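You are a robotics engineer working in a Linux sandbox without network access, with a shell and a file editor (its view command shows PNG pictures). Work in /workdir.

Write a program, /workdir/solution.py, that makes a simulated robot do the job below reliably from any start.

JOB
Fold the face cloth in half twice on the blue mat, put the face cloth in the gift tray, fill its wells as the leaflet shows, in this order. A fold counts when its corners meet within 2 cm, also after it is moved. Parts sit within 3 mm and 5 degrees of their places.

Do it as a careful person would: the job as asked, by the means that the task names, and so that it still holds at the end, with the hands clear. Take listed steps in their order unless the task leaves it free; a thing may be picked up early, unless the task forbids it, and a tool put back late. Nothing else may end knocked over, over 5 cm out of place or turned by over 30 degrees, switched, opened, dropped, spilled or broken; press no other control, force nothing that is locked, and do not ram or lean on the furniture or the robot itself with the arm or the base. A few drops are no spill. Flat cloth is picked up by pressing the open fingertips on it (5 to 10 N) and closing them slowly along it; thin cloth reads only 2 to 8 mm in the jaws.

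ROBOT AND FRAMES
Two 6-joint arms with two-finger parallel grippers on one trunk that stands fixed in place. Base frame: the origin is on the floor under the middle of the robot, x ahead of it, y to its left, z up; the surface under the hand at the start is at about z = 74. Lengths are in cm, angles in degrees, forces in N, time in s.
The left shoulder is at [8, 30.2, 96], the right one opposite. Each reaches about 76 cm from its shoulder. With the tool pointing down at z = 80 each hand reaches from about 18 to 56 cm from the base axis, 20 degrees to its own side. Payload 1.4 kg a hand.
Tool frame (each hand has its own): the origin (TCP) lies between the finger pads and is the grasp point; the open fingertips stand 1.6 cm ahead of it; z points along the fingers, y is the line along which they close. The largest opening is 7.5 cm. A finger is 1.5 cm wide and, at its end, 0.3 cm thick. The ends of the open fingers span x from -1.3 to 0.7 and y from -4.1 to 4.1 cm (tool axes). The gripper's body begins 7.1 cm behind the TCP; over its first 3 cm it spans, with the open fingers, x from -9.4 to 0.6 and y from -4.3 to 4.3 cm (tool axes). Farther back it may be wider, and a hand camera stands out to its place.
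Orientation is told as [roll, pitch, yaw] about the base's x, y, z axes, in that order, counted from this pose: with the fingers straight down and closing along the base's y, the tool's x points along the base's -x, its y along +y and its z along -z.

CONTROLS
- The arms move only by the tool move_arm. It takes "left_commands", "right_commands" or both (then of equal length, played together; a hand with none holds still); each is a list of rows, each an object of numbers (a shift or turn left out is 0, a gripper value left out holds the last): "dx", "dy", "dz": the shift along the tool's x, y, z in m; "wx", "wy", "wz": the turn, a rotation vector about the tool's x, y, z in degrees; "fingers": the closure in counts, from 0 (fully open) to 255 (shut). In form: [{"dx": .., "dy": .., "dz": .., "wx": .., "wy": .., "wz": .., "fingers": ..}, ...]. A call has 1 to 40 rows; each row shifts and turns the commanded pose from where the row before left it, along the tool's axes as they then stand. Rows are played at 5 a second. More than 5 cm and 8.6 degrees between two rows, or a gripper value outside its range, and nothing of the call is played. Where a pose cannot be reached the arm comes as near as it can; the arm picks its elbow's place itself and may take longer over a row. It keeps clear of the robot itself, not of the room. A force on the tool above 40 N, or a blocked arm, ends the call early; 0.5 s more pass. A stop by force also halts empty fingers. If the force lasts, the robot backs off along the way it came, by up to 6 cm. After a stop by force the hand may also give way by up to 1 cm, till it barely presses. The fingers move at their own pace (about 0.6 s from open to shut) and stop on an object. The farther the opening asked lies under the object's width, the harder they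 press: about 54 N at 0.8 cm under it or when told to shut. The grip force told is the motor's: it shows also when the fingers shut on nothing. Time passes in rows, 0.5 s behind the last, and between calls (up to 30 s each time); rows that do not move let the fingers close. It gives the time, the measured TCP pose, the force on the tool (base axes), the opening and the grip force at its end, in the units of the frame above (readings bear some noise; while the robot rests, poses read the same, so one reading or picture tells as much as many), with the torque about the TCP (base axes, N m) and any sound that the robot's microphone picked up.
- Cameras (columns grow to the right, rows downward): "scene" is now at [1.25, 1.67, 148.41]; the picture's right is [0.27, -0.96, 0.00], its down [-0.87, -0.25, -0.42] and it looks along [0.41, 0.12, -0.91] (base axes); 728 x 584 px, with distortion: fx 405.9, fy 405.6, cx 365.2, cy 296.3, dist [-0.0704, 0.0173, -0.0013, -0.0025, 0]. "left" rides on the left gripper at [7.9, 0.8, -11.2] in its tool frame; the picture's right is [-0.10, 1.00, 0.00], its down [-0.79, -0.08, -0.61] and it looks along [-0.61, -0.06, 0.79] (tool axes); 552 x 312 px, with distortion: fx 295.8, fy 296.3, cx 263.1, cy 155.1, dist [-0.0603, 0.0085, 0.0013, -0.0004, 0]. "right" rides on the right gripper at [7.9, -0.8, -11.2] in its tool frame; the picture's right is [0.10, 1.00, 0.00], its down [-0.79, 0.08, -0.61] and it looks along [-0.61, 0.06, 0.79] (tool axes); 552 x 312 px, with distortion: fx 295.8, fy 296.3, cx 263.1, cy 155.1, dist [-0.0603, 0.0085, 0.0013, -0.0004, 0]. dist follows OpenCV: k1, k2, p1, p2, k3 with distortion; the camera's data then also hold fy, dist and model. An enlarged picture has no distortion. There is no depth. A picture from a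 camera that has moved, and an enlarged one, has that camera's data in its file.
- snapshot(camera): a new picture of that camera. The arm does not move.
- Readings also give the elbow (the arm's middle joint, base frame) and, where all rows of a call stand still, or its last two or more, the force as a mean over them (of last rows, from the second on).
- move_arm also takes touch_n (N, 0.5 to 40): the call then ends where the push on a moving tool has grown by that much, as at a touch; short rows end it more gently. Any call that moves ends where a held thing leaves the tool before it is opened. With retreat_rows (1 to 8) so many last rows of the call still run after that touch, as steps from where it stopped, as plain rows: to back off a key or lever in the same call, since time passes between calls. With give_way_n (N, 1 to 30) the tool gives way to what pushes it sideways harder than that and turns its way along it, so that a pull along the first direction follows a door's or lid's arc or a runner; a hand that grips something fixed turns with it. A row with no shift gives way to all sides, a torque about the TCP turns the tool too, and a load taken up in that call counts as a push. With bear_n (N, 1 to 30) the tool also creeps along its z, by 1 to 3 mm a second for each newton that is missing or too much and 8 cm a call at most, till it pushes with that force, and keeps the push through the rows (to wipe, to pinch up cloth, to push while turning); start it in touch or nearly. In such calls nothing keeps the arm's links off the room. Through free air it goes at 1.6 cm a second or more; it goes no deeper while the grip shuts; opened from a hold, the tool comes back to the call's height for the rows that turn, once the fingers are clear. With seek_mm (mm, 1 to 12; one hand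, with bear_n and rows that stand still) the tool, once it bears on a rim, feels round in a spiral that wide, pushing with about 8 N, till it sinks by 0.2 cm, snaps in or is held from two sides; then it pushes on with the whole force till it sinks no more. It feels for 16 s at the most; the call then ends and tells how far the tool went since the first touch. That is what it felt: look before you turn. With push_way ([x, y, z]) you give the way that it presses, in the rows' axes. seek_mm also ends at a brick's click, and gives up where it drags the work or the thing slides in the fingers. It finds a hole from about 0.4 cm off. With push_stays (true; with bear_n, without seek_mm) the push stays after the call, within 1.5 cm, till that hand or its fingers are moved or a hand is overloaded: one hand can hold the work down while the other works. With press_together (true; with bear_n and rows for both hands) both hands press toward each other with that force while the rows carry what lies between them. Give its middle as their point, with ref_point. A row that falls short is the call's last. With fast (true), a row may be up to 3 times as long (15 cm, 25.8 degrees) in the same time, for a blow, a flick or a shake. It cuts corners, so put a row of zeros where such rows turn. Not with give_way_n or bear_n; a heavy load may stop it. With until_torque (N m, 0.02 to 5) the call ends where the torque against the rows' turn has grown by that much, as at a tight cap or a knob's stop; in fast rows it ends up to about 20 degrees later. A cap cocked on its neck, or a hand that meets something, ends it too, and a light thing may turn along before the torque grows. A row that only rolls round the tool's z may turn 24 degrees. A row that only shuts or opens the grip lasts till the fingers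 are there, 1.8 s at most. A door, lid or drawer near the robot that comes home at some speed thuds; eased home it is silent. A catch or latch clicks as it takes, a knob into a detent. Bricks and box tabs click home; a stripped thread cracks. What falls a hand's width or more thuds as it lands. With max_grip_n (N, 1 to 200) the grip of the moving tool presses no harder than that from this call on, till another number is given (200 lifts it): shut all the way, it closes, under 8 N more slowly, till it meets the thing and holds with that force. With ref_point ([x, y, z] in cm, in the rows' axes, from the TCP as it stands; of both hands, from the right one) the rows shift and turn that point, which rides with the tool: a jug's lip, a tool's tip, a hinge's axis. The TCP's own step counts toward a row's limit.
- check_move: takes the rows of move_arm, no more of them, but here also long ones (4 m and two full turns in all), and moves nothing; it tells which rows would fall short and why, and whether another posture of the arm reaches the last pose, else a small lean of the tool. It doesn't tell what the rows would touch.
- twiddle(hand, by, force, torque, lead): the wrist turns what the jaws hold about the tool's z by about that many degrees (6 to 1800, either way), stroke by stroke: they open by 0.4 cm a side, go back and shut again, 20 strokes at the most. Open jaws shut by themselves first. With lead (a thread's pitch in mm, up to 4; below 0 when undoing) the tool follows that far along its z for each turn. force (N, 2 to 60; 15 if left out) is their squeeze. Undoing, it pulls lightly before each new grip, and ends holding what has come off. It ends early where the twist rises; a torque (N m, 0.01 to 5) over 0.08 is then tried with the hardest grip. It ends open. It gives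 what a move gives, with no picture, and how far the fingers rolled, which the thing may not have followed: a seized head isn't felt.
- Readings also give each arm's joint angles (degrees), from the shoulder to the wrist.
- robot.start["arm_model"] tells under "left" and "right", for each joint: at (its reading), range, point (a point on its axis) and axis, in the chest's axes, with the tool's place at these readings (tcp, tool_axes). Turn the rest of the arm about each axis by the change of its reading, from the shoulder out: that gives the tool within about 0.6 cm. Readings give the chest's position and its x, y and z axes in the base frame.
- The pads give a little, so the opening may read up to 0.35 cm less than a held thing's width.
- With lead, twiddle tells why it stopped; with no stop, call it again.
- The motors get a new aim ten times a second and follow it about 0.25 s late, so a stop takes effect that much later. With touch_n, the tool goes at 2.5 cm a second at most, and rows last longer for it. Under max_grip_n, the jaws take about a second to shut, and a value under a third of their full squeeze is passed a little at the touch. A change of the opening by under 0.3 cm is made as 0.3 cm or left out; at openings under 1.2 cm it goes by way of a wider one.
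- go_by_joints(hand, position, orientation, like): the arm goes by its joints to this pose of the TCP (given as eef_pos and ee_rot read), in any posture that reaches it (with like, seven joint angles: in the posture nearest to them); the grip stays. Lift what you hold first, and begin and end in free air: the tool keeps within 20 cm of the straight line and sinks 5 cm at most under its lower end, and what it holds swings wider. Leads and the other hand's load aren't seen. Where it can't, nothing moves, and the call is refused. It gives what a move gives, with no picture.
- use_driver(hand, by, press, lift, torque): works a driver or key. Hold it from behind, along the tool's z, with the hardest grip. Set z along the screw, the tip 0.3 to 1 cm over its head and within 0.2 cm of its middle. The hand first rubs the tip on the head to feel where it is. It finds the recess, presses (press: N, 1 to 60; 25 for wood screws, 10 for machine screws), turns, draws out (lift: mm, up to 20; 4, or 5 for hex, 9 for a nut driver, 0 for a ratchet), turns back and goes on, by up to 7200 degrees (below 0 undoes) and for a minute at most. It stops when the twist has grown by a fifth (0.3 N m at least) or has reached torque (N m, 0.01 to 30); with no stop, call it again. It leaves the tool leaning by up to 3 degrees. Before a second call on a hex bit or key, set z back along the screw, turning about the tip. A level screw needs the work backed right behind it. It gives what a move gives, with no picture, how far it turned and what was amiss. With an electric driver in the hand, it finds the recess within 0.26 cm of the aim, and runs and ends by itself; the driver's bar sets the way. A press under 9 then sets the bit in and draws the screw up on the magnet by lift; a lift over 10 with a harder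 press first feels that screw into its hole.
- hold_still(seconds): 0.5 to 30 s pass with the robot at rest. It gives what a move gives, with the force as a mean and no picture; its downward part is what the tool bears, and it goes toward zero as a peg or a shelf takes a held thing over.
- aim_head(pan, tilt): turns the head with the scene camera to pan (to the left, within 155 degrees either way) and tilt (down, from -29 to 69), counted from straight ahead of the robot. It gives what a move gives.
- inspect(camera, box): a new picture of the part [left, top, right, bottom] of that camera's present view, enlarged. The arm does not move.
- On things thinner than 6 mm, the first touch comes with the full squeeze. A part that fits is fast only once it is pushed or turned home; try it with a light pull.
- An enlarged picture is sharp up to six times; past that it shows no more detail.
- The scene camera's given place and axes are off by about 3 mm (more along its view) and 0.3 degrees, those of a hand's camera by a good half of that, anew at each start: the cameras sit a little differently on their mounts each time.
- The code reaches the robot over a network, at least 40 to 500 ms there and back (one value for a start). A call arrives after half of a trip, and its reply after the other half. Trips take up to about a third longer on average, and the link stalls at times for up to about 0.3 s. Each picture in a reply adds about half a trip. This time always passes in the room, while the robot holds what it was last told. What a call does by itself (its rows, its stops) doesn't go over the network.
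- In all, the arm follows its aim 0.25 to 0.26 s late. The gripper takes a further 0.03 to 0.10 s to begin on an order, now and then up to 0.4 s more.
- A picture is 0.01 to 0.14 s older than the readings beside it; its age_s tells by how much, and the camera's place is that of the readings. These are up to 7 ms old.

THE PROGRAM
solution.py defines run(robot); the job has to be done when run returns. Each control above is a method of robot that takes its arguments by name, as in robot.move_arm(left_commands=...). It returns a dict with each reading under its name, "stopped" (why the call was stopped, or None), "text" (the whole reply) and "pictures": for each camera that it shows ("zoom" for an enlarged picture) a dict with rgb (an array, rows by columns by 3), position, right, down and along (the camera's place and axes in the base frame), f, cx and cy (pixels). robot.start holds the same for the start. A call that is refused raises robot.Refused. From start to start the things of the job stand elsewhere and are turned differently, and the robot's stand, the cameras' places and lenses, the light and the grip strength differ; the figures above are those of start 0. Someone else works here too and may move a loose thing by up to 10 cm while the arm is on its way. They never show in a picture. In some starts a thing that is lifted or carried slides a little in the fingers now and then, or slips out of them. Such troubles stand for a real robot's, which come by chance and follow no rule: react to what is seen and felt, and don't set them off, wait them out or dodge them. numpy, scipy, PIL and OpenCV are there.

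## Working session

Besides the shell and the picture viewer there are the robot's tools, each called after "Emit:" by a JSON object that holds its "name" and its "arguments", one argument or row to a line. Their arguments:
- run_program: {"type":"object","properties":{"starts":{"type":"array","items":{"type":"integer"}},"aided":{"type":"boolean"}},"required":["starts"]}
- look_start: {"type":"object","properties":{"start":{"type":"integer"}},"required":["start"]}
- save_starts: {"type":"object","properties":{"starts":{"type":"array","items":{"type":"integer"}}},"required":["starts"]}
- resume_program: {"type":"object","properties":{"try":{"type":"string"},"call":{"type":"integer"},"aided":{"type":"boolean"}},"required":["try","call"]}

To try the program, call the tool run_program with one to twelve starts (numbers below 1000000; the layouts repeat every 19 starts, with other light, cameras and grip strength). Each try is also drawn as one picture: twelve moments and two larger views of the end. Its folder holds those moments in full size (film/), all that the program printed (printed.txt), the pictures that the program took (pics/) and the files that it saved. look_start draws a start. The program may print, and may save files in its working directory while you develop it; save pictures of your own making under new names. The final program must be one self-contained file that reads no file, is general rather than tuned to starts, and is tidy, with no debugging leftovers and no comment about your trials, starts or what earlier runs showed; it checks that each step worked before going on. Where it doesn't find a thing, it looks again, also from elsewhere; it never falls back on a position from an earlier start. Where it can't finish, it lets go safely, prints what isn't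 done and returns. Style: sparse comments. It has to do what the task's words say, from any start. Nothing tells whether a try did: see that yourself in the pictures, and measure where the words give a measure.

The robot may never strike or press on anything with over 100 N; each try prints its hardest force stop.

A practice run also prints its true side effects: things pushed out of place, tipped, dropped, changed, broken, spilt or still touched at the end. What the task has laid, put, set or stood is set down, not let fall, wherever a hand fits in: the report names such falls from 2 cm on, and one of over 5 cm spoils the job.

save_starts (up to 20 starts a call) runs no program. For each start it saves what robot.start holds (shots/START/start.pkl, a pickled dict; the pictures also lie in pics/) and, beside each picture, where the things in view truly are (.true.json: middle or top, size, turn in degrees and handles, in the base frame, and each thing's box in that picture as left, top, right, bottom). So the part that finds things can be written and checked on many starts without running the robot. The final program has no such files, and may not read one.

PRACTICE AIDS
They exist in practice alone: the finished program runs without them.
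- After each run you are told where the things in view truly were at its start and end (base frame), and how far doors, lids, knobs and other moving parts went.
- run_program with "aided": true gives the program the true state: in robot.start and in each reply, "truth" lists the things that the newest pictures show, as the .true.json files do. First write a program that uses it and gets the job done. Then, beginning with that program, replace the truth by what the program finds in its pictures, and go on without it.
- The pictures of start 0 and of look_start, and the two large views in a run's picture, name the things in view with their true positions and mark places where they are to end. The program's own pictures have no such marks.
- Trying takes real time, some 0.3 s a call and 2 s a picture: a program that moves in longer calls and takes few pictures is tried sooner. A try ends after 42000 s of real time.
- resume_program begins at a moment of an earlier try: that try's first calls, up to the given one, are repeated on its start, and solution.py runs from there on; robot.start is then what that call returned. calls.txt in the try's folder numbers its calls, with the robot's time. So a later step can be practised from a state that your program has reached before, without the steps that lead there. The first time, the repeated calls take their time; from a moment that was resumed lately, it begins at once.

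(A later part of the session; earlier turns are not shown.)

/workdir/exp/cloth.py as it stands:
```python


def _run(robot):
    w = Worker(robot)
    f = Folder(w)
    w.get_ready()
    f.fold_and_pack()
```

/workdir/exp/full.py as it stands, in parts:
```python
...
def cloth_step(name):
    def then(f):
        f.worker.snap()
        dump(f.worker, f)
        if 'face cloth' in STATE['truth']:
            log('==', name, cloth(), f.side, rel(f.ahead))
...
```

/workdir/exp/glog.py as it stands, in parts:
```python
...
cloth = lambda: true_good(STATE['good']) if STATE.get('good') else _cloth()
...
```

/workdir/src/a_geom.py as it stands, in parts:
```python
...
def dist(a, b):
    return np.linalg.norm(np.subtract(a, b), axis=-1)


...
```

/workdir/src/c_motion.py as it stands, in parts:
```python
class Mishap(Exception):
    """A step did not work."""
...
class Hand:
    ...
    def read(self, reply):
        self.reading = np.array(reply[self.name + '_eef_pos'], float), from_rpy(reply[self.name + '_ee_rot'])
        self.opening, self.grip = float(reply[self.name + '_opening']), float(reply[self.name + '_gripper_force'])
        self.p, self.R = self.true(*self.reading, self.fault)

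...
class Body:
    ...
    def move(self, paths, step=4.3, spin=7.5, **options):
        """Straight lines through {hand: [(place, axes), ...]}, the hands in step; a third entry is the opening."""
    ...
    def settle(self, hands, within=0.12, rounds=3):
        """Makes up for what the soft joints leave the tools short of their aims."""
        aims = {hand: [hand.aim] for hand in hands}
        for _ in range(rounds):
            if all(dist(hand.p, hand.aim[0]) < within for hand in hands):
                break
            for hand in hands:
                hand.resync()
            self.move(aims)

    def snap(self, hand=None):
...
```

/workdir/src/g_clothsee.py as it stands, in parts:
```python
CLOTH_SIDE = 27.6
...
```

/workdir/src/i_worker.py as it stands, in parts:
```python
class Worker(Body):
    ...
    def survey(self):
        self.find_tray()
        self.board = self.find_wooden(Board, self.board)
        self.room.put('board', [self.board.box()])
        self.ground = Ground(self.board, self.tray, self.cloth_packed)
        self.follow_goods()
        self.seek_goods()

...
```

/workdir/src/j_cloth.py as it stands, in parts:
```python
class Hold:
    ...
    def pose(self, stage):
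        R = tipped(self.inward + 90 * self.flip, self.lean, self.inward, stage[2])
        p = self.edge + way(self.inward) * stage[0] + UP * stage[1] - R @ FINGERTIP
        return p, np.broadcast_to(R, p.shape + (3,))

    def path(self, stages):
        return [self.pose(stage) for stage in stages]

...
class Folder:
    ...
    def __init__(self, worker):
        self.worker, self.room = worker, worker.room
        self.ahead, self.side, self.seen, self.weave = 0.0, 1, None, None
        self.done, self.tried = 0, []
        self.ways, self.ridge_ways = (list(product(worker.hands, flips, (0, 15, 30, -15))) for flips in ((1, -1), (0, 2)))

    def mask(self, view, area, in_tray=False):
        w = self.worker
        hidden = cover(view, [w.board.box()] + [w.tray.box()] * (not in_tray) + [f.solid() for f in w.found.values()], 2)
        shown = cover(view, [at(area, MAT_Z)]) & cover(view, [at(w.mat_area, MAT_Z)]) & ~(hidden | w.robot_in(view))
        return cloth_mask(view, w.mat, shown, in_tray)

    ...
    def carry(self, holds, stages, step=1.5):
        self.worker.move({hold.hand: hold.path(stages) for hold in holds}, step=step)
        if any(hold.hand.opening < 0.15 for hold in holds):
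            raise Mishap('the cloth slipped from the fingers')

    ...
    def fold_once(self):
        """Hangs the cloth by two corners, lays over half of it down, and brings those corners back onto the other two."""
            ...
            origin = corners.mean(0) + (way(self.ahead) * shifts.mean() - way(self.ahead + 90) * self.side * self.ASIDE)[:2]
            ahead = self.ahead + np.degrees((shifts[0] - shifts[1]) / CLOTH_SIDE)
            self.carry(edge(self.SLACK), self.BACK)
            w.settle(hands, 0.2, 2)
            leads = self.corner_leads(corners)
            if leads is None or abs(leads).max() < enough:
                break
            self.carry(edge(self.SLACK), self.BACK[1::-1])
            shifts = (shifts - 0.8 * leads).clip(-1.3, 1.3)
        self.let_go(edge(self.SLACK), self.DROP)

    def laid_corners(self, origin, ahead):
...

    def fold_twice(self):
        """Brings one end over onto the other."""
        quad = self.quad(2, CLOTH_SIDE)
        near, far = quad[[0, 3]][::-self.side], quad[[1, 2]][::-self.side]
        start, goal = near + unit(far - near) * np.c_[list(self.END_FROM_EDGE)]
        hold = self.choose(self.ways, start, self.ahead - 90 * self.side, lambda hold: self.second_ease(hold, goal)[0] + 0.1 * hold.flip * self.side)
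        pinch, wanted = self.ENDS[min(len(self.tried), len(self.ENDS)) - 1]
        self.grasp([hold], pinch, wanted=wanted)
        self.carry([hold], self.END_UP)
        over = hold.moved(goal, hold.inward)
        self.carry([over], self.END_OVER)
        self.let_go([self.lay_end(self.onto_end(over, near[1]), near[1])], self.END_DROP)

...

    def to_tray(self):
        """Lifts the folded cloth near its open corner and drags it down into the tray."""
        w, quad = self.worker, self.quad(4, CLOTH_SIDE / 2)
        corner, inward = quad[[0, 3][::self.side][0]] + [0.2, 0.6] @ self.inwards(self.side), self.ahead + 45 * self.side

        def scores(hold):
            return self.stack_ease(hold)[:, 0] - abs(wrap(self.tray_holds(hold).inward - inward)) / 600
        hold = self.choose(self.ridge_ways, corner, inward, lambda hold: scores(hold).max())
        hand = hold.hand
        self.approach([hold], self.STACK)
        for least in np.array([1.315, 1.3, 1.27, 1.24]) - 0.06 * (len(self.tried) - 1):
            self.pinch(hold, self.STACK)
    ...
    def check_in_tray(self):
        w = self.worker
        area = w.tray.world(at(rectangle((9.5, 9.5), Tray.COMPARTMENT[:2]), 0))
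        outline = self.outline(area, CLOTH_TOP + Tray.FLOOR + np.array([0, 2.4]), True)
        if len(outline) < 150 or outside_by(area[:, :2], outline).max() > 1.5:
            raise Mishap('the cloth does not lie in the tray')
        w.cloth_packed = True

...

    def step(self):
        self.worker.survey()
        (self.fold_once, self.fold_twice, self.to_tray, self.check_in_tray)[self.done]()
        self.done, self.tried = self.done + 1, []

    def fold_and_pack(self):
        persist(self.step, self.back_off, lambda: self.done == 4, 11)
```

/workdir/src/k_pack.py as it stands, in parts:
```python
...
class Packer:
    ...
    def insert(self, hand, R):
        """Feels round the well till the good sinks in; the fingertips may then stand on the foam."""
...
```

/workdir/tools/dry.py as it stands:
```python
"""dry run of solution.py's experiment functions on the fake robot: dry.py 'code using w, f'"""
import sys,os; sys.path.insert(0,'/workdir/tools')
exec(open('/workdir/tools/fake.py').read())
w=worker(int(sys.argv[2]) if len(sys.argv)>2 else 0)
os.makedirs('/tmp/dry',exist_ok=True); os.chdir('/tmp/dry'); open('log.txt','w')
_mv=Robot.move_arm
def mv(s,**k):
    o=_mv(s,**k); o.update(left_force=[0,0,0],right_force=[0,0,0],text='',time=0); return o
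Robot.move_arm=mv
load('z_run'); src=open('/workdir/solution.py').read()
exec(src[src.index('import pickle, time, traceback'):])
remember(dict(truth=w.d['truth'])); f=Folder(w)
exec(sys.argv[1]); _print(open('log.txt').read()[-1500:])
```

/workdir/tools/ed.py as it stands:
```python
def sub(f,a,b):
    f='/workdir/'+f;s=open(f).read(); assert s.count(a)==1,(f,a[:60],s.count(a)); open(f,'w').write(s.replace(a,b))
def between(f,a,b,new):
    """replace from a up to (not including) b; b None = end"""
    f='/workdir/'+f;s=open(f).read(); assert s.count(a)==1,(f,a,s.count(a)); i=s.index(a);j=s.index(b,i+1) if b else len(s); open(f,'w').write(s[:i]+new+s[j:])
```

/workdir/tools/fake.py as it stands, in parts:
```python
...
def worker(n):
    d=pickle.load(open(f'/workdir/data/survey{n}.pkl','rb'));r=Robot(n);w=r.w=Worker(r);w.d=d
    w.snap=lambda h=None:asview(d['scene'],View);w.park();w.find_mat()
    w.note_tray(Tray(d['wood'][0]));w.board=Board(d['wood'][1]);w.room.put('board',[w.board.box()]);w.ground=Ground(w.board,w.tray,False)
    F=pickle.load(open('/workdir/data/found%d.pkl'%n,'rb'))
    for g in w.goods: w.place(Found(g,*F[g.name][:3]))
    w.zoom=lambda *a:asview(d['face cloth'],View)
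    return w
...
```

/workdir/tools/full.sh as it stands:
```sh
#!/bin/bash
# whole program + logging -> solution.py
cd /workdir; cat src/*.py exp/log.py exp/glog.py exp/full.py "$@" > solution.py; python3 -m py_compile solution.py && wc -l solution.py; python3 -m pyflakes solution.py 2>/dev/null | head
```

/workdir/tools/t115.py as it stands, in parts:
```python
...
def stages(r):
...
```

```bash
cd /workdir && cp -r src old/src_048 && python3 - <<'EOF'
import sys
sys.path.insert(0,'tools')
from ed import *
f='src/j_cloth.py'
sub(f,"""        self.worker.move({hold.hand: hold.path(stages) for hold in holds}, step=step)
        if any(hold.hand.opening < 0.15""","""        stop = self.worker.move({hold.hand: hold.path(stages) for hold in holds}, step=step, may_stop=True)
        if stop and any(dist(hold.hand.p, hold.pose(stages[-1])[0]) > 1.5 for hold in holds):
            raise Mishap(stop)
        if any(hold.hand.opening < 0.15""")
sub(f,"self.done, self.tried = 0, []\n","self.done, self.begun, self.tried = 0, 0, []\n")
sub(f,"""            shifts = (shifts - 0.8 * leads).clip(-1.3, 1.3)
""","""            shifts = (shifts - 0.8 * leads).clip(-1.3, 1.3)
        self.begun = 1
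""")
sub(f,'''    def fold_twice(self):
        """Brings one end over onto the other."""
        quad = self.quad(2, CLOTH_SIDE)
''','''    def fold_twice(self, quad):
        """Brings one end over onto the other."""
''')
sub(f,'''    def to_tray(self):''','''    def to_tray(self, quad):''')
sub(f,"w, quad = self.worker, self.quad(4, CLOTH_SIDE / 2)\n        corner, inward","w = self.worker\n        corner, inward")
between(f,"    def step(self):","    def fold_and_pack",'''    def progress(self):
        """How many of the steps begun are seen to be done, and the corners of the cloth if it lies folded on the mat."""
        for _, done in product(range(2), range(max(1, self.begun - 1), self.begun + 1)):
            with suppress(Mishap):
                return done, self.quad(2 * done, CLOTH_SIDE / done) if done < 3 else self.check_in_tray()
        return 0, None

    def step(self):
        """Does the next step; a cloth that shows no good fold is spread anew."""
        self.worker.survey()
        done, quad = self.progress()
        self.done, self.tried = done, self.tried if done == self.done else []
        if done == 0:
            self.fold_once()
        elif done < 3:
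            self.begun = done + 1
            (self.fold_twice if done == 1 else self.to_tray)(quad)

''')
sub(f,"lambda: self.done == 4, 11","lambda: self.done == 3, 12")
sub('src/c_motion.py',"            self.move(aims)\n","            self.move(aims, may_stop=True)\n")
EOF
cat tools/ed.py; sed -n '/def progress/,$p' src/j_cloth.py; cat tools/t76.py | head -40
```

```text
def sub(f,a,b):
    f='/workdir/'+f;s=open(f).read(); assert s.count(a)==1,(f,a[:60],s.count(a)); open(f,'w').write(s.replace(a,b))
def between(f,a,b,new):
    """replace from a up to (not including) b; b None = end"""
    f='/workdir/'+f;s=open(f).read(); assert s.count(a)==1,(f,a,s.count(a)); i=s.index(a);j=s.index(b,i+1) if b else len(s); open(f,'w').write(s[:i]+new+s[j:])
    def progress(self):
        """How many of the steps begun are seen to be done, and the corners of the cloth if it lies folded on the mat."""
        for _, done in product(range(2), range(max(1, self.begun - 1), self.begun + 1)):
            with suppress(Mishap):
                return done, self.quad(2 * done, CLOTH_SIDE / done) if done < 3 else self.check_in_tray()
        return 0, None

    def step(self):
        """Does the next step; a cloth that shows no good fold is spread anew."""
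        self.worker.survey()
        done, quad = self.progress()
        self.done, self.tried = done, self.tried if done == self.done else []
        if done == 0:
            self.fold_once()
        elif done < 3:
            self.begun = done + 1
            (self.fold_twice if done == 1 else self.to_tray)(quad)

    def fold_and_pack(self):
        persist(self.step, self.back_off, lambda: self.done == 3, 12)
"""corner offsets (a, b) relative to corner 1 on the mat after fold 2 and in the tray after letting go; tuning"""
import sys,re,pickle,glob,numpy as np
np.set_printoptions(precision=2,suppress=True,linewidth=200)
def load(r):
    L=open(r+'/log.txt').read().split('\n')
    st={}
    with open(r+'/state.pkl','rb') as f:
        while True:
            try: st.update(pickle.load(f))
            except EOFError: break
    _,ahead,side=list(st.values())[0]
    C=lambda l:np.array(eval(re.search(r'\[\[.*\]\]',l)[0]))
    i=[k for k,l in enumerate(L) if '== fold_twice' in l][0];j=[k for k,l in enumerate(L) if '== to_tray' in l][0]
    rot=lambda a:np.array([[np.cos(a),np.sin(a)],[side*np.sin(a),-side*np.cos(a)]])
    M=rot(np.radians(ahead))
    c0=C([l for l in L if '== fold_once' in l][0]);u=c0[:,:2]@M.T;order=np.lexsort((c0[:,2],u[:,1]<u[:,1].mean()));order=order[[0,1,3,2]]
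    one=c0[order][:,:2]@M.T
    mat=C(L[i])[order][:,:2]@M.T
    m=[l for l in L[i:j+1] if '## over' in l]
    tray=C(L[j])[order][:,:2]@rot(np.radians(float(m[-1].split()[-1])-45*side)).T if m else mat
    return np.r_[one[1]-one[0],one[2]-one[3]],mat-mat[0],tray-tray[0],side,m[-1].split('over')[1] if m else ''
def mx(c): return np.linalg.norm(c[...,:,None,:]-c[...,None,:,:],axis=-1).max((-1,-2))
if __name__=='__main__':
    D={}
    for r in sorted(sum((glob.glob('/workdir/data/r%s_*'%n) for n in sys.argv[1:]),[])):
        try: D[r[-7:]]=load(r)
        except Exception as e: print(r,repr(e));continue
        o,m,t,s,x=D[r[-7:]];print(r[-7:],'%2d'%s,'one',o.round(1),'mat',m[1:].ravel().round(1),'%.1f'%mx(m),'d',(t-m)[1:].ravel().round(1),'%.1f'%mx(t),x)
    mats=np.array([v[1] for v in D.values()]);ds=np.array([v[2]-v[1] for v in D.values() if v[4]])
    print('one',np.mean([v[0] for v in D.values()],0),np.std([v[0] for v in D.values()],0))
    print('mat',mats.mean(0)[1:].ravel(),mats.std(0)[1:].ravel());print('d',ds.mean(0)[1:].ravel(),ds.std(0)[1:].ravel())
    def sh(s): return np.array([[0,0],[s[0],s[2]],[s[1]+s[3],s[4]-s[2]],[s[3],s[4]]])
    rng=np.random.default_rng(0);noise=rng.normal(0,0.08,(len(mats),len(ds),4,2))
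    def cost(s):
        m=mats[:,None]+sh(s)+noise;v=np.maximum(mx(m),mx(m+ds[None]))
        return np.round([(1/(1+np.exp(-(v-1.9)/0.12))).mean(),(v>2).mean(),np.median(v)],5)
    from scipy.optimize import minimize
    print('now',cost(np.zeros(5)));r=minimize(lambda s:cost(s)[0],np.zeros(5),method='Powell');print('static lead, moving lead, aside, end shift, end run',r.x,cost(r.x))
```

```bash
cd /workdir && python3 tools/t76.py 048 2>&1 | cut -c1-200; python3 tools/t76.py 046 047 2>&1 | tail -5 | cut -c1-200; cat tools/keep.sh
```

```text
048_468  1 one [ 0.4  1.7 -0.1  1.9] mat [0.2 1.6 0.1 1.  0.1 0.4] 1.6 d [-0.8 -0.2 -0.8 -0.2 -1.2 -0.7] 1.8  left 0 0 held 1.38 50
048_469  1 one [ 0.4  1.  -0.2  2.2] mat [0.1 1.  0.  0.4 0.3 0.2] 1.0 d [0.6 0.2 0.2 0.2 0.1 0.2] 1.4  right 0 0 held 1.20 133
048_470  1 one [ 1.   1.4 -0.1  2. ] mat [ 0.5  1.5 -0.1  0.3 -0.1 -0.1] 1.7 d [-0.6 -0.2 -0.9 -0.4 -1.1 -0.3] 2.0  right 0 0 held 1.39 135
048_471  1 one [ 0.9  1.  -0.   1.9] mat [ 0.6  1.  -0.1  1.2  0.1 -0.1] 1.3 d [ 0.1 -0.   0.2  0.1 -0.1  0.2] 1.3  left 0 0 held 1.39 43
048_472  1 one [-0.2  0.8 -0.2  1.1] mat [-0.6  0.8  0.3  1.2  0.1 -0.1] 1.3 d [ 0.  -0.4 -0.4 -0.4 -0.6 -0.6] 1.6  left 0 -15 held 1.40 49
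048_473  1 one [ 0.7  0.9 -0.3  1.4] mat [ 0.2  0.9 -0.5  0.7 -0.5 -0.5] 1.6 d [-0.1  0.2 -0.1  0.6 -0.4  0.6] 1.4  left 2 0 held 1.30 122
048_474  1 one [ 0.8  0.9 -0.3  1.5] mat [ 0.2  1.  -0.3  0.8 -0.1  0. ] 1.0 d [ 0.6 -0.   0.4  0.2  0.   0.2] 1.3  left 0 0 held 1.43 302
048_475  1 one [ 0.7  1.6 -0.3  1.8] mat [0.4 1.5 0.4 1.7 0.7 0.7] 1.7 d [-0.1 -0.5 -0.4 -0.5 -0.5 -0.5] 1.2  right 0 0 held 1.40 49
048_476  1 one [ 0.6  1.3 -0.2  1.6] mat [ 0.1  1.2 -0.3  1.9  0.5  0.2] 1.9 d [-0.3 -0.3 -0.3 -0.4 -1.1 -0.2] 1.6  right 0 0 held 1.25 138
048_478  1 one [ 0.9  1.9 -1.   1.9] mat [0.7 1.9 0.7 2.1 2.2 0.3] 2.3 d [-2.  -1.1 -2.  -1.4 -2.8 -1.5] 2.0  right 0 0 held 1.36 31
/workdir/data/r048_481 IndexError('list index out of range')
048_486  1 one [0.3 1.  0.1 1. ] mat [-0.2  0.9  0.2  1.4  0.   0. ] 1.4 d [ 0.6 -0.1  0.8 -0.1  0.4  0.1] 1.6  right 0 0 held 1.24 133
one [ 0.58  1.21 -0.24  1.66] [0.35 0.35 0.26 0.37]
mat [0.19 1.2  0.04 1.16 0.31 0.09] [0.36 0.34 0.33 0.56 0.68 0.3 ]
d [-0.19 -0.23 -0.32 -0.22 -0.66 -0.23] [0.72 0.35 0.71 0.5  0.85 0.55]
now [0.44 0.35 1.82]
static lead, moving lead, aside, end shift, end run [-0.33 -0.31  0.02  0.22 -0.04] [0.39 0.31 1.73]
one [ 0.29  1.01 -0.13  1.39] [0.27 0.22 0.38 0.39]
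mat [-0.07  0.99  0.02  0.85  0.16 -0.3 ] [0.29 0.21 0.37 0.58 0.42 0.39]
d [-0.51  0.69 -0.69  0.65 -0.86  0.8 ] [1.7  2.69 1.7  2.69 1.77 2.77]
now [0.55 0.47 1.93]
static lead, moving lead, aside, end shift, end run [-0.3   0.02 -0.03 -0.23  0.08] [0.53 0.46 1.9 ]
#!/bin/bash
# keep.sh RUN: copy logs and pkls
cd /workdir; for d in runs/$1_start*; do n=${d##*start}; mkdir -p data/r$1_$n; cp $d/log.txt $d/*.pkl data/r$1_$n/ 2>/dev/null; done
```

```bash
cd /workdir && grep -h "ASIDE, SLACK\|INSET, STRIPE" old/src_04[2-8]/j_cloth.py; ls old | tr '\n' ' '; python3 tools/t76.py 044 045 046 047 2>&1 | cut -c1-120 | grep -v "^d\|^now\|^static"
```

```text
    ASIDE, SLACK, END_AIM = 1.2, 0.4, (-0.3, 0.78)
    INSET, STRIPE, END_FROM_EDGE, END_RUN = 2.0, 11.25, (4.3, 4.35), {1: 0.15, -1: -0.3}
    ASIDE, SLACK, END_AIM = 1.4, 0.8, (-0.3, 0.8)
    INSET, STRIPE, END_FROM_EDGE, END_RUN = 2.0, 11.25, (4.3, 4.35), {1: -0.05, -1: -0.5}
    ASIDE, SLACK, END_AIM = 1.35, 0.8, (-0.3, 1.0)
    INSET, STRIPE, END_FROM_EDGE, END_RUN = 2.0, 11.25, (4.3, 4.35), {1: -0.05, -1: -0.5}
    ASIDE, SLACK, END_AIM = 1.45, 0.8, (-0.3, 0.78)
j_cloth_v2.py sol_026.py sol_029.py src_030 src_031 src_034 src_035 src_037 src_038 src_039 src_041 src_042 src_045 src_047 src_048 src_1229_09 src_1229_11 src_1229_14 src_1229_15 src_v1 /workdir/data/r044_399 IndexError('list index out of range')
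/workdir/data/r044_400 IndexError('list index out of range')
/workdir/data/r044_402 IndexError('list index out of range')
/workdir/data/r044_405 IndexError('list index out of range')
/workdir/data/r044_406 IndexError('list index out of range')
/workdir/data/r044_408 IndexError('list index out of range')
045_418  1 one [ 0.8  1.5 -0.5  1.9] mat [ 0.3  1.5 -0.1  1.6  0.4  0.5] 1.6 d [-0.1 -0.4  0.  -0.5 -0.1 -0.4] 1.1  righ
045_419  1 one [ 0.4  1.2 -0.7  1. ] mat [-0.1  0.8  0.2  2.1  0.6  0.7] 2.1 d [ 0.2 -0.1  0.  -0.2 -0.2 -0.3] 1.9  left
045_421  1 one [ 0.3  1.1 -0.3  1.6] mat [-0.1  1.1 -0.3  1.4  0.   0.5] 1.5 d [-0.3 -0.6 -0.3 -0.6 -0.2 -0. ] 1.0  righ
045_422  1 one [ 0.1  0.8 -0.6  1.4] mat [-0.4  0.9 -0.7  0.8  0.3  0.2] 1.1 d [ 0.4  0.1 -0.1 -0.3 -0.3  0.1] 1.0  righ
045_424  1 one [ 0.2  0.9 -0.1  1.2] mat [-0.3  0.8  0.   1.1  0.1 -0.1] 1.2 d [ 0.3  0.   0.2 -0.1  0.1 -0.1] 1.2  righ
045_426  1 one [ 0.7  1.4 -0.9  1.9] mat [ 0.3  1.3 -0.4  0.9  0.3  0.5] 1.3 d [ 0.  -0.1 -0.1 -0.  -0.5  0.1] 1.3  righ
045_429  1 one [ 0.6  1.2 -0.   1. ] mat [-0.   1.1 -0.   1.9 -0.1  0.6] 1.9 d [ 0.2 -0.1  0.3  0.2  0.2  0.3] 2.1  righ
045_431  1 one [ 0.6  0.6 -0.2  2.3] mat [ 0.2  0.8 -0.1 -0.6 -0.  -0.3] 1.4 d [-3.7  8.1 -6.6  6.2 -7.5  5.5] 9.6  righ
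045_432  1 one [ 0.7  1.4 -0.1  1.4] mat [ 0.3  1.4 -0.2  2.1  0.7  0.3] 2.1 d [-0.4 -0.9 -0.5 -0.8 -0.9 -0.5] 1.6  righ
045_434  1 one [0.6 1.1 0.2 1. ] mat [ 0.1  0.9 -0.1  1.5 -0.4  0.1] 1.5 d [-1.4 -0.4 -1.   0.3 -1.1  0.5] 2.1  left 2 1
045_435  1 one [ 0.9  1.3 -0.3  1.5] mat [ 0.3  1.4 -0.6  1.2 -0.2  0.3] 1.4 d [0.4 0.1 0.4 0.3 0.3 0.6] 1.6  left 2 0 h
045_436  1 one [ 0.6  0.8 -0.2  1.5] mat [ 0.2  0.8 -0.4  0.9 -0.1 -0.3] 1.3 d [ 0.  -0.3 -0.2 -0.4 -0.2 -0.2] 1.0  left
046_437  1 one [ 0.5  1.4 -0.   1.6] mat [0.1 1.3 0.5 1.3 0.5 0.4] 1.4 d [-0.6  0.9 -1.2  0.4 -1.8  0.3] 2.2  left 2 15 
046_438  1 one [ 0.2  1.  -0.4  1. ] mat [-0.   1.   0.1  0.9  0.3 -0.5] 1.6 d [0.4 0.5 0.3 0.6 0.  0.7] 1.6  left 0 0 h
046_439  1 one [0.4 1.  0.1 1.8] mat [ 0.2  1.2 -0.1 -0.2  0.1 -0.6] 1.7 d [0.9 0.4 0.7 0.3 0.9 0.7] 1.8  left 2 0 held 
046_440  1 one [-0.2  1.1 -1.3  1.1] mat [-0.3  1.   0.8  1.7  1.7  0.3] 2.1 d [-0.  -0.2  0.1 -0.1 -0.   0.2] 2.0  righ
046_441  1 one [ 0.1  0.9 -0.1  1.3] mat [-0.2  0.9 -0.4  0.4 -0.1 -0.2] 1.1 d [-4.4 -1.  -4.4 -1.2 -5.1 -1.4] 5.5  righ
046_442  1 one [-0.2  0.8 -0.   2. ] mat [-0.5  0.9  0.   0.   0.  -0.2] 1.2 d [-0.2 -0.4 -0.3 -0.4 -0.2 -0.3] 1.0  righ
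046_443  1 one [0.3 0.9 0.1 0.6] mat [-0.2  0.8  0.4  2.2 -0.3 -0.5] 2.8 d [-4.2 -2.7 -4.2 -2.7 -4.3 -2.3] 5.4  right 0 
046_444  1 one [ 0.   0.7 -0.3  0.7] mat [-0.3  0.8  0.   0.8  0.7 -0.8] 1.9 d [1.1 1.8 0.7 2.  0.1 2.5] 2.9  right 0 0 
046_445  1 one [ 0.4  1.1 -0.4  1.2] mat [ 0.1  1.2 -0.2  1.2 -0.  -0.1] 1.3 d [ 0.1  0.1  0.  -0.1  0.   0. ] 1.4  righ
046_446  1 one [0.6 1.  0.2 1.3] mat [-0.1  0.9  0.4  1.   0.  -0.3] 1.4 d [0.4 0.8 0.2 0.5 0.9 1. ] 1.7  left 0 0 held 
046_447  1 one [0.6 1.2 0.2 1.5] mat [ 0.3  1.2 -0.1  1.  -0.1 -0.2] 1.5 d [ 0.3  0.5  0.1  0.4 -0.3  0.3] 1.9  left 0 0
046_448  1 one [ 0.1  0.8 -0.   0.8] mat [-0.4  0.8  0.4  1.   0.5 -0.9] 1.9 d [-5.  11.7 -5.4 11.5 -5.3 11.9] 13.6  rig
047_449  1 one [-0.1  1.1  0.2  2. ] mat [-0.3  1.2  0.1  0.8  0.5 -1.3] 2.6 d [-0.3 -0.4 -0.7 -0.6 -1.   0. ] 2.0  left
047_450  1 one [ 0.4  0.9 -0.9  1.9] mat [ 0.2  0.9 -0.8  0.1 -0.2 -0.7] 1.6 d [ 0.2 -0.   0.3  0.2  0.5  0.8] 1.1  righ
047_451  1 one [ 0.5  1.2 -0.1  1.5] mat [0.1 1.2 0.2 1.5 0.1 0.1] 1.5 d [-2.5 -1.  -2.2 -0.5 -2.2 -0.2] 2.4  right 0 0 
047_452  1 one [ 0.5  1.5 -0.3  1.8] mat [ 0.3  1.2 -0.3  1.5 -0.   0.1] 1.5 d [ 0.1  0.1 -0.2 -0.1 -0.5 -0.2] 1.6  left
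047_453  1 one [ 0.1  0.9 -0.2  1.2] mat [-0.4  0.9  0.2  1.1  0.2  0. ] 1.1 d [-0.2 -0.1 -0.5 -0.2 -0.8 -0.2] 1.1  left
047_454  1 one [0.3 1.1 0.3 1.5] mat [-0.3  1.1  0.2  0.9 -0.1 -0.4] 1.5 d [ 1.   0.2  0.8  0.1  0.6 -0. ] 1.7  left 2 0
047_455  1 one [-0.   0.4  0.2  1.5] mat [-0.6  0.3  0.2  0.1  0.4 -0.5] 1.3 d [-1.3 -0.9 -1.9 -1.2 -2.6 -1.4] 2.9  left
047_459  1 one [0.8 1.1 0.1 1.7] mat [ 0.4  1.2  0.2  0.4  0.3 -0.2] 1.4 d [0.2 0.5 0.2 0.4 0.1 0.4] 1.8  right 0 0 held
047_460  1 one [ 0.7  0.9 -0.6  1.8] mat [ 0.4  0.9 -0.7  0.3 -0.2 -0.1] 1.3 d [ 0.3  0.3  0.   0.4 -0.5  0.3] 1.8  righ
047_462  1 one [ 0.3  1.2 -0.3  1.2] mat [ 0.   1.2 -0.4  1.1  0.   0.1] 1.2 d [ 0.3  0.1  0.2  0.1 -0.  -0.1] 1.3  righ
047_463  1 one [ 0.4  0.9 -0.1  1. ] mat [ 0.   0.9 -0.3  1.2 -0.2 -0.2] 1.4 d [ 0.4  0.1  0.3 -0.1 -0.2 -0.1] 1.5  righ
047_467  1 one [0.3 1.  0.4 1.3] mat [-0.2  0.8 -0.   0.2 -0.2 -0.5] 1.3 d [0.9 5.7 0.9 6.  1.  6.4] 6.5  right 0 0 held
one [ 0.38  1.04 -0.19  1.42] [0.28 0.24 0.37 0.39]
mat [-0.02  1.02 -0.06  0.99  0.16 -0.11] [0.28 0.23 0.35 0.65 0.39 0.45]
```

```bash
cd /workdir && python3 - <<'EOF'
import sys
sys.path.insert(0,'tools')
from ed import *
sub('src/j_cloth.py',"1.45, 0.8, (-0.3, 0.78)","1.3, 0.8, (-0.3, 0.83)")
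sub('exp/full.py',"    def then(f):","    def then(f, *a):")
s=open('exp/cloth.py').read()
open('exp/more.py','w').write(s[:s.index('def _run')])
EOF
tools/full.sh exp/more.py; python3 tools/dry.py "$(cat tools/dry1.txt)" 0 2>&1 | grep "^fold\|^tray\|Error\|Mishap" | head; cat tools/dry1.txt | head -30
```

```text
2620 solution.py
fold1 25 247 1 0.0 [array([28.5,  8.8]), array([28.5, 36.8])]
TypeError: Folder.fold_twice() missing 1 required positional argument: 'quad'
_pn=Folder.pinch;Folder.pinch=lambda s,h,p:(_pn(s,h,p)+1,setattr(h.hand,"opening",1.4 if p is Folder.STACK else .4))[0];Folder.ENDS=[(Pinch(4.3,4,9,0),(0,7))]
Worker.tray_moved=lambda s,h=():False
w.look=lambda *a:asview(w.d['scene'],View)
Folder.unmoved=lambda s:True
w.snap=lambda h=None:asview(w.d['scene'],View)
L=[]
def lc(s,o,a):
    L[:]=[o+way(a+90*k)[:2]*14 for k in (-1,1)];return np.array(L)
Folder.laid_corners=lc
it=iter([np.array([1.,2.]),np.array([0.,0.]),np.array([1.,1.])])
Folder.corner_leads=lambda s,c:next(it)
f.fold_once();_print('fold1',w.robot.calls,w.robot.rows,f.side,f.ahead,L)
o=way(f.ahead)[:2]
Folder.quad=lambda s,n,l:np.array([L[0],L[0]+15*o,L[1]+15*o,L[1]])
it2=iter([np.array([.5,.5]),np.array([.6,.5])]*19)
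_es=Folder.edge_seen
def es(s,*a):
    _es(s,*a);return next(it2)
Folder.edge_seen=es
_print(f.weave.offset(w.look,L[0],f.inwards(1),76));it3=iter([np.array([1.,0.]),np.array([0.3,.7]),None]);Weave.offset=lambda *a:next(it3)
f.fold_twice();_print('fold2',w.robot.calls,w.robot.rows)
m=np.mean(L,0);a,b=(L[0],m) if f.side>0 else (m,L[1])
Folder.quad=lambda s,n,l:np.array([a,a+15*o,b+15*o,b])
Folder.check_in_tray=lambda s:None
f.to_tray();_print('tray',w.robot.calls,w.robot.rows)
```

```bash
cd /workdir && sed -i 's/^f.fold_twice();/f.begun=1;w.survey=lambda:None;f.step();/; s/^f.to_tray();/Folder.quad=lambda s,n,l,_q=Folder.quad:_q(s,n,l) if n==4 else (_ for _ in ()).throw(Mishap("x"));f.step();_print("tray",f.done,f.begun);/' tools/dry1.txt && python3 tools/dry.py "$(cat tools/dry1.txt)" 0 2>&1 | grep "^fold\|^tray\|Error\|Mishap" | head
```

```text
fold1 25 247 1 0.0 [array([28.5,  8.8]), array([28.5, 36.8])]
fold2 40 366
tray 2 3
tray 58 511
```

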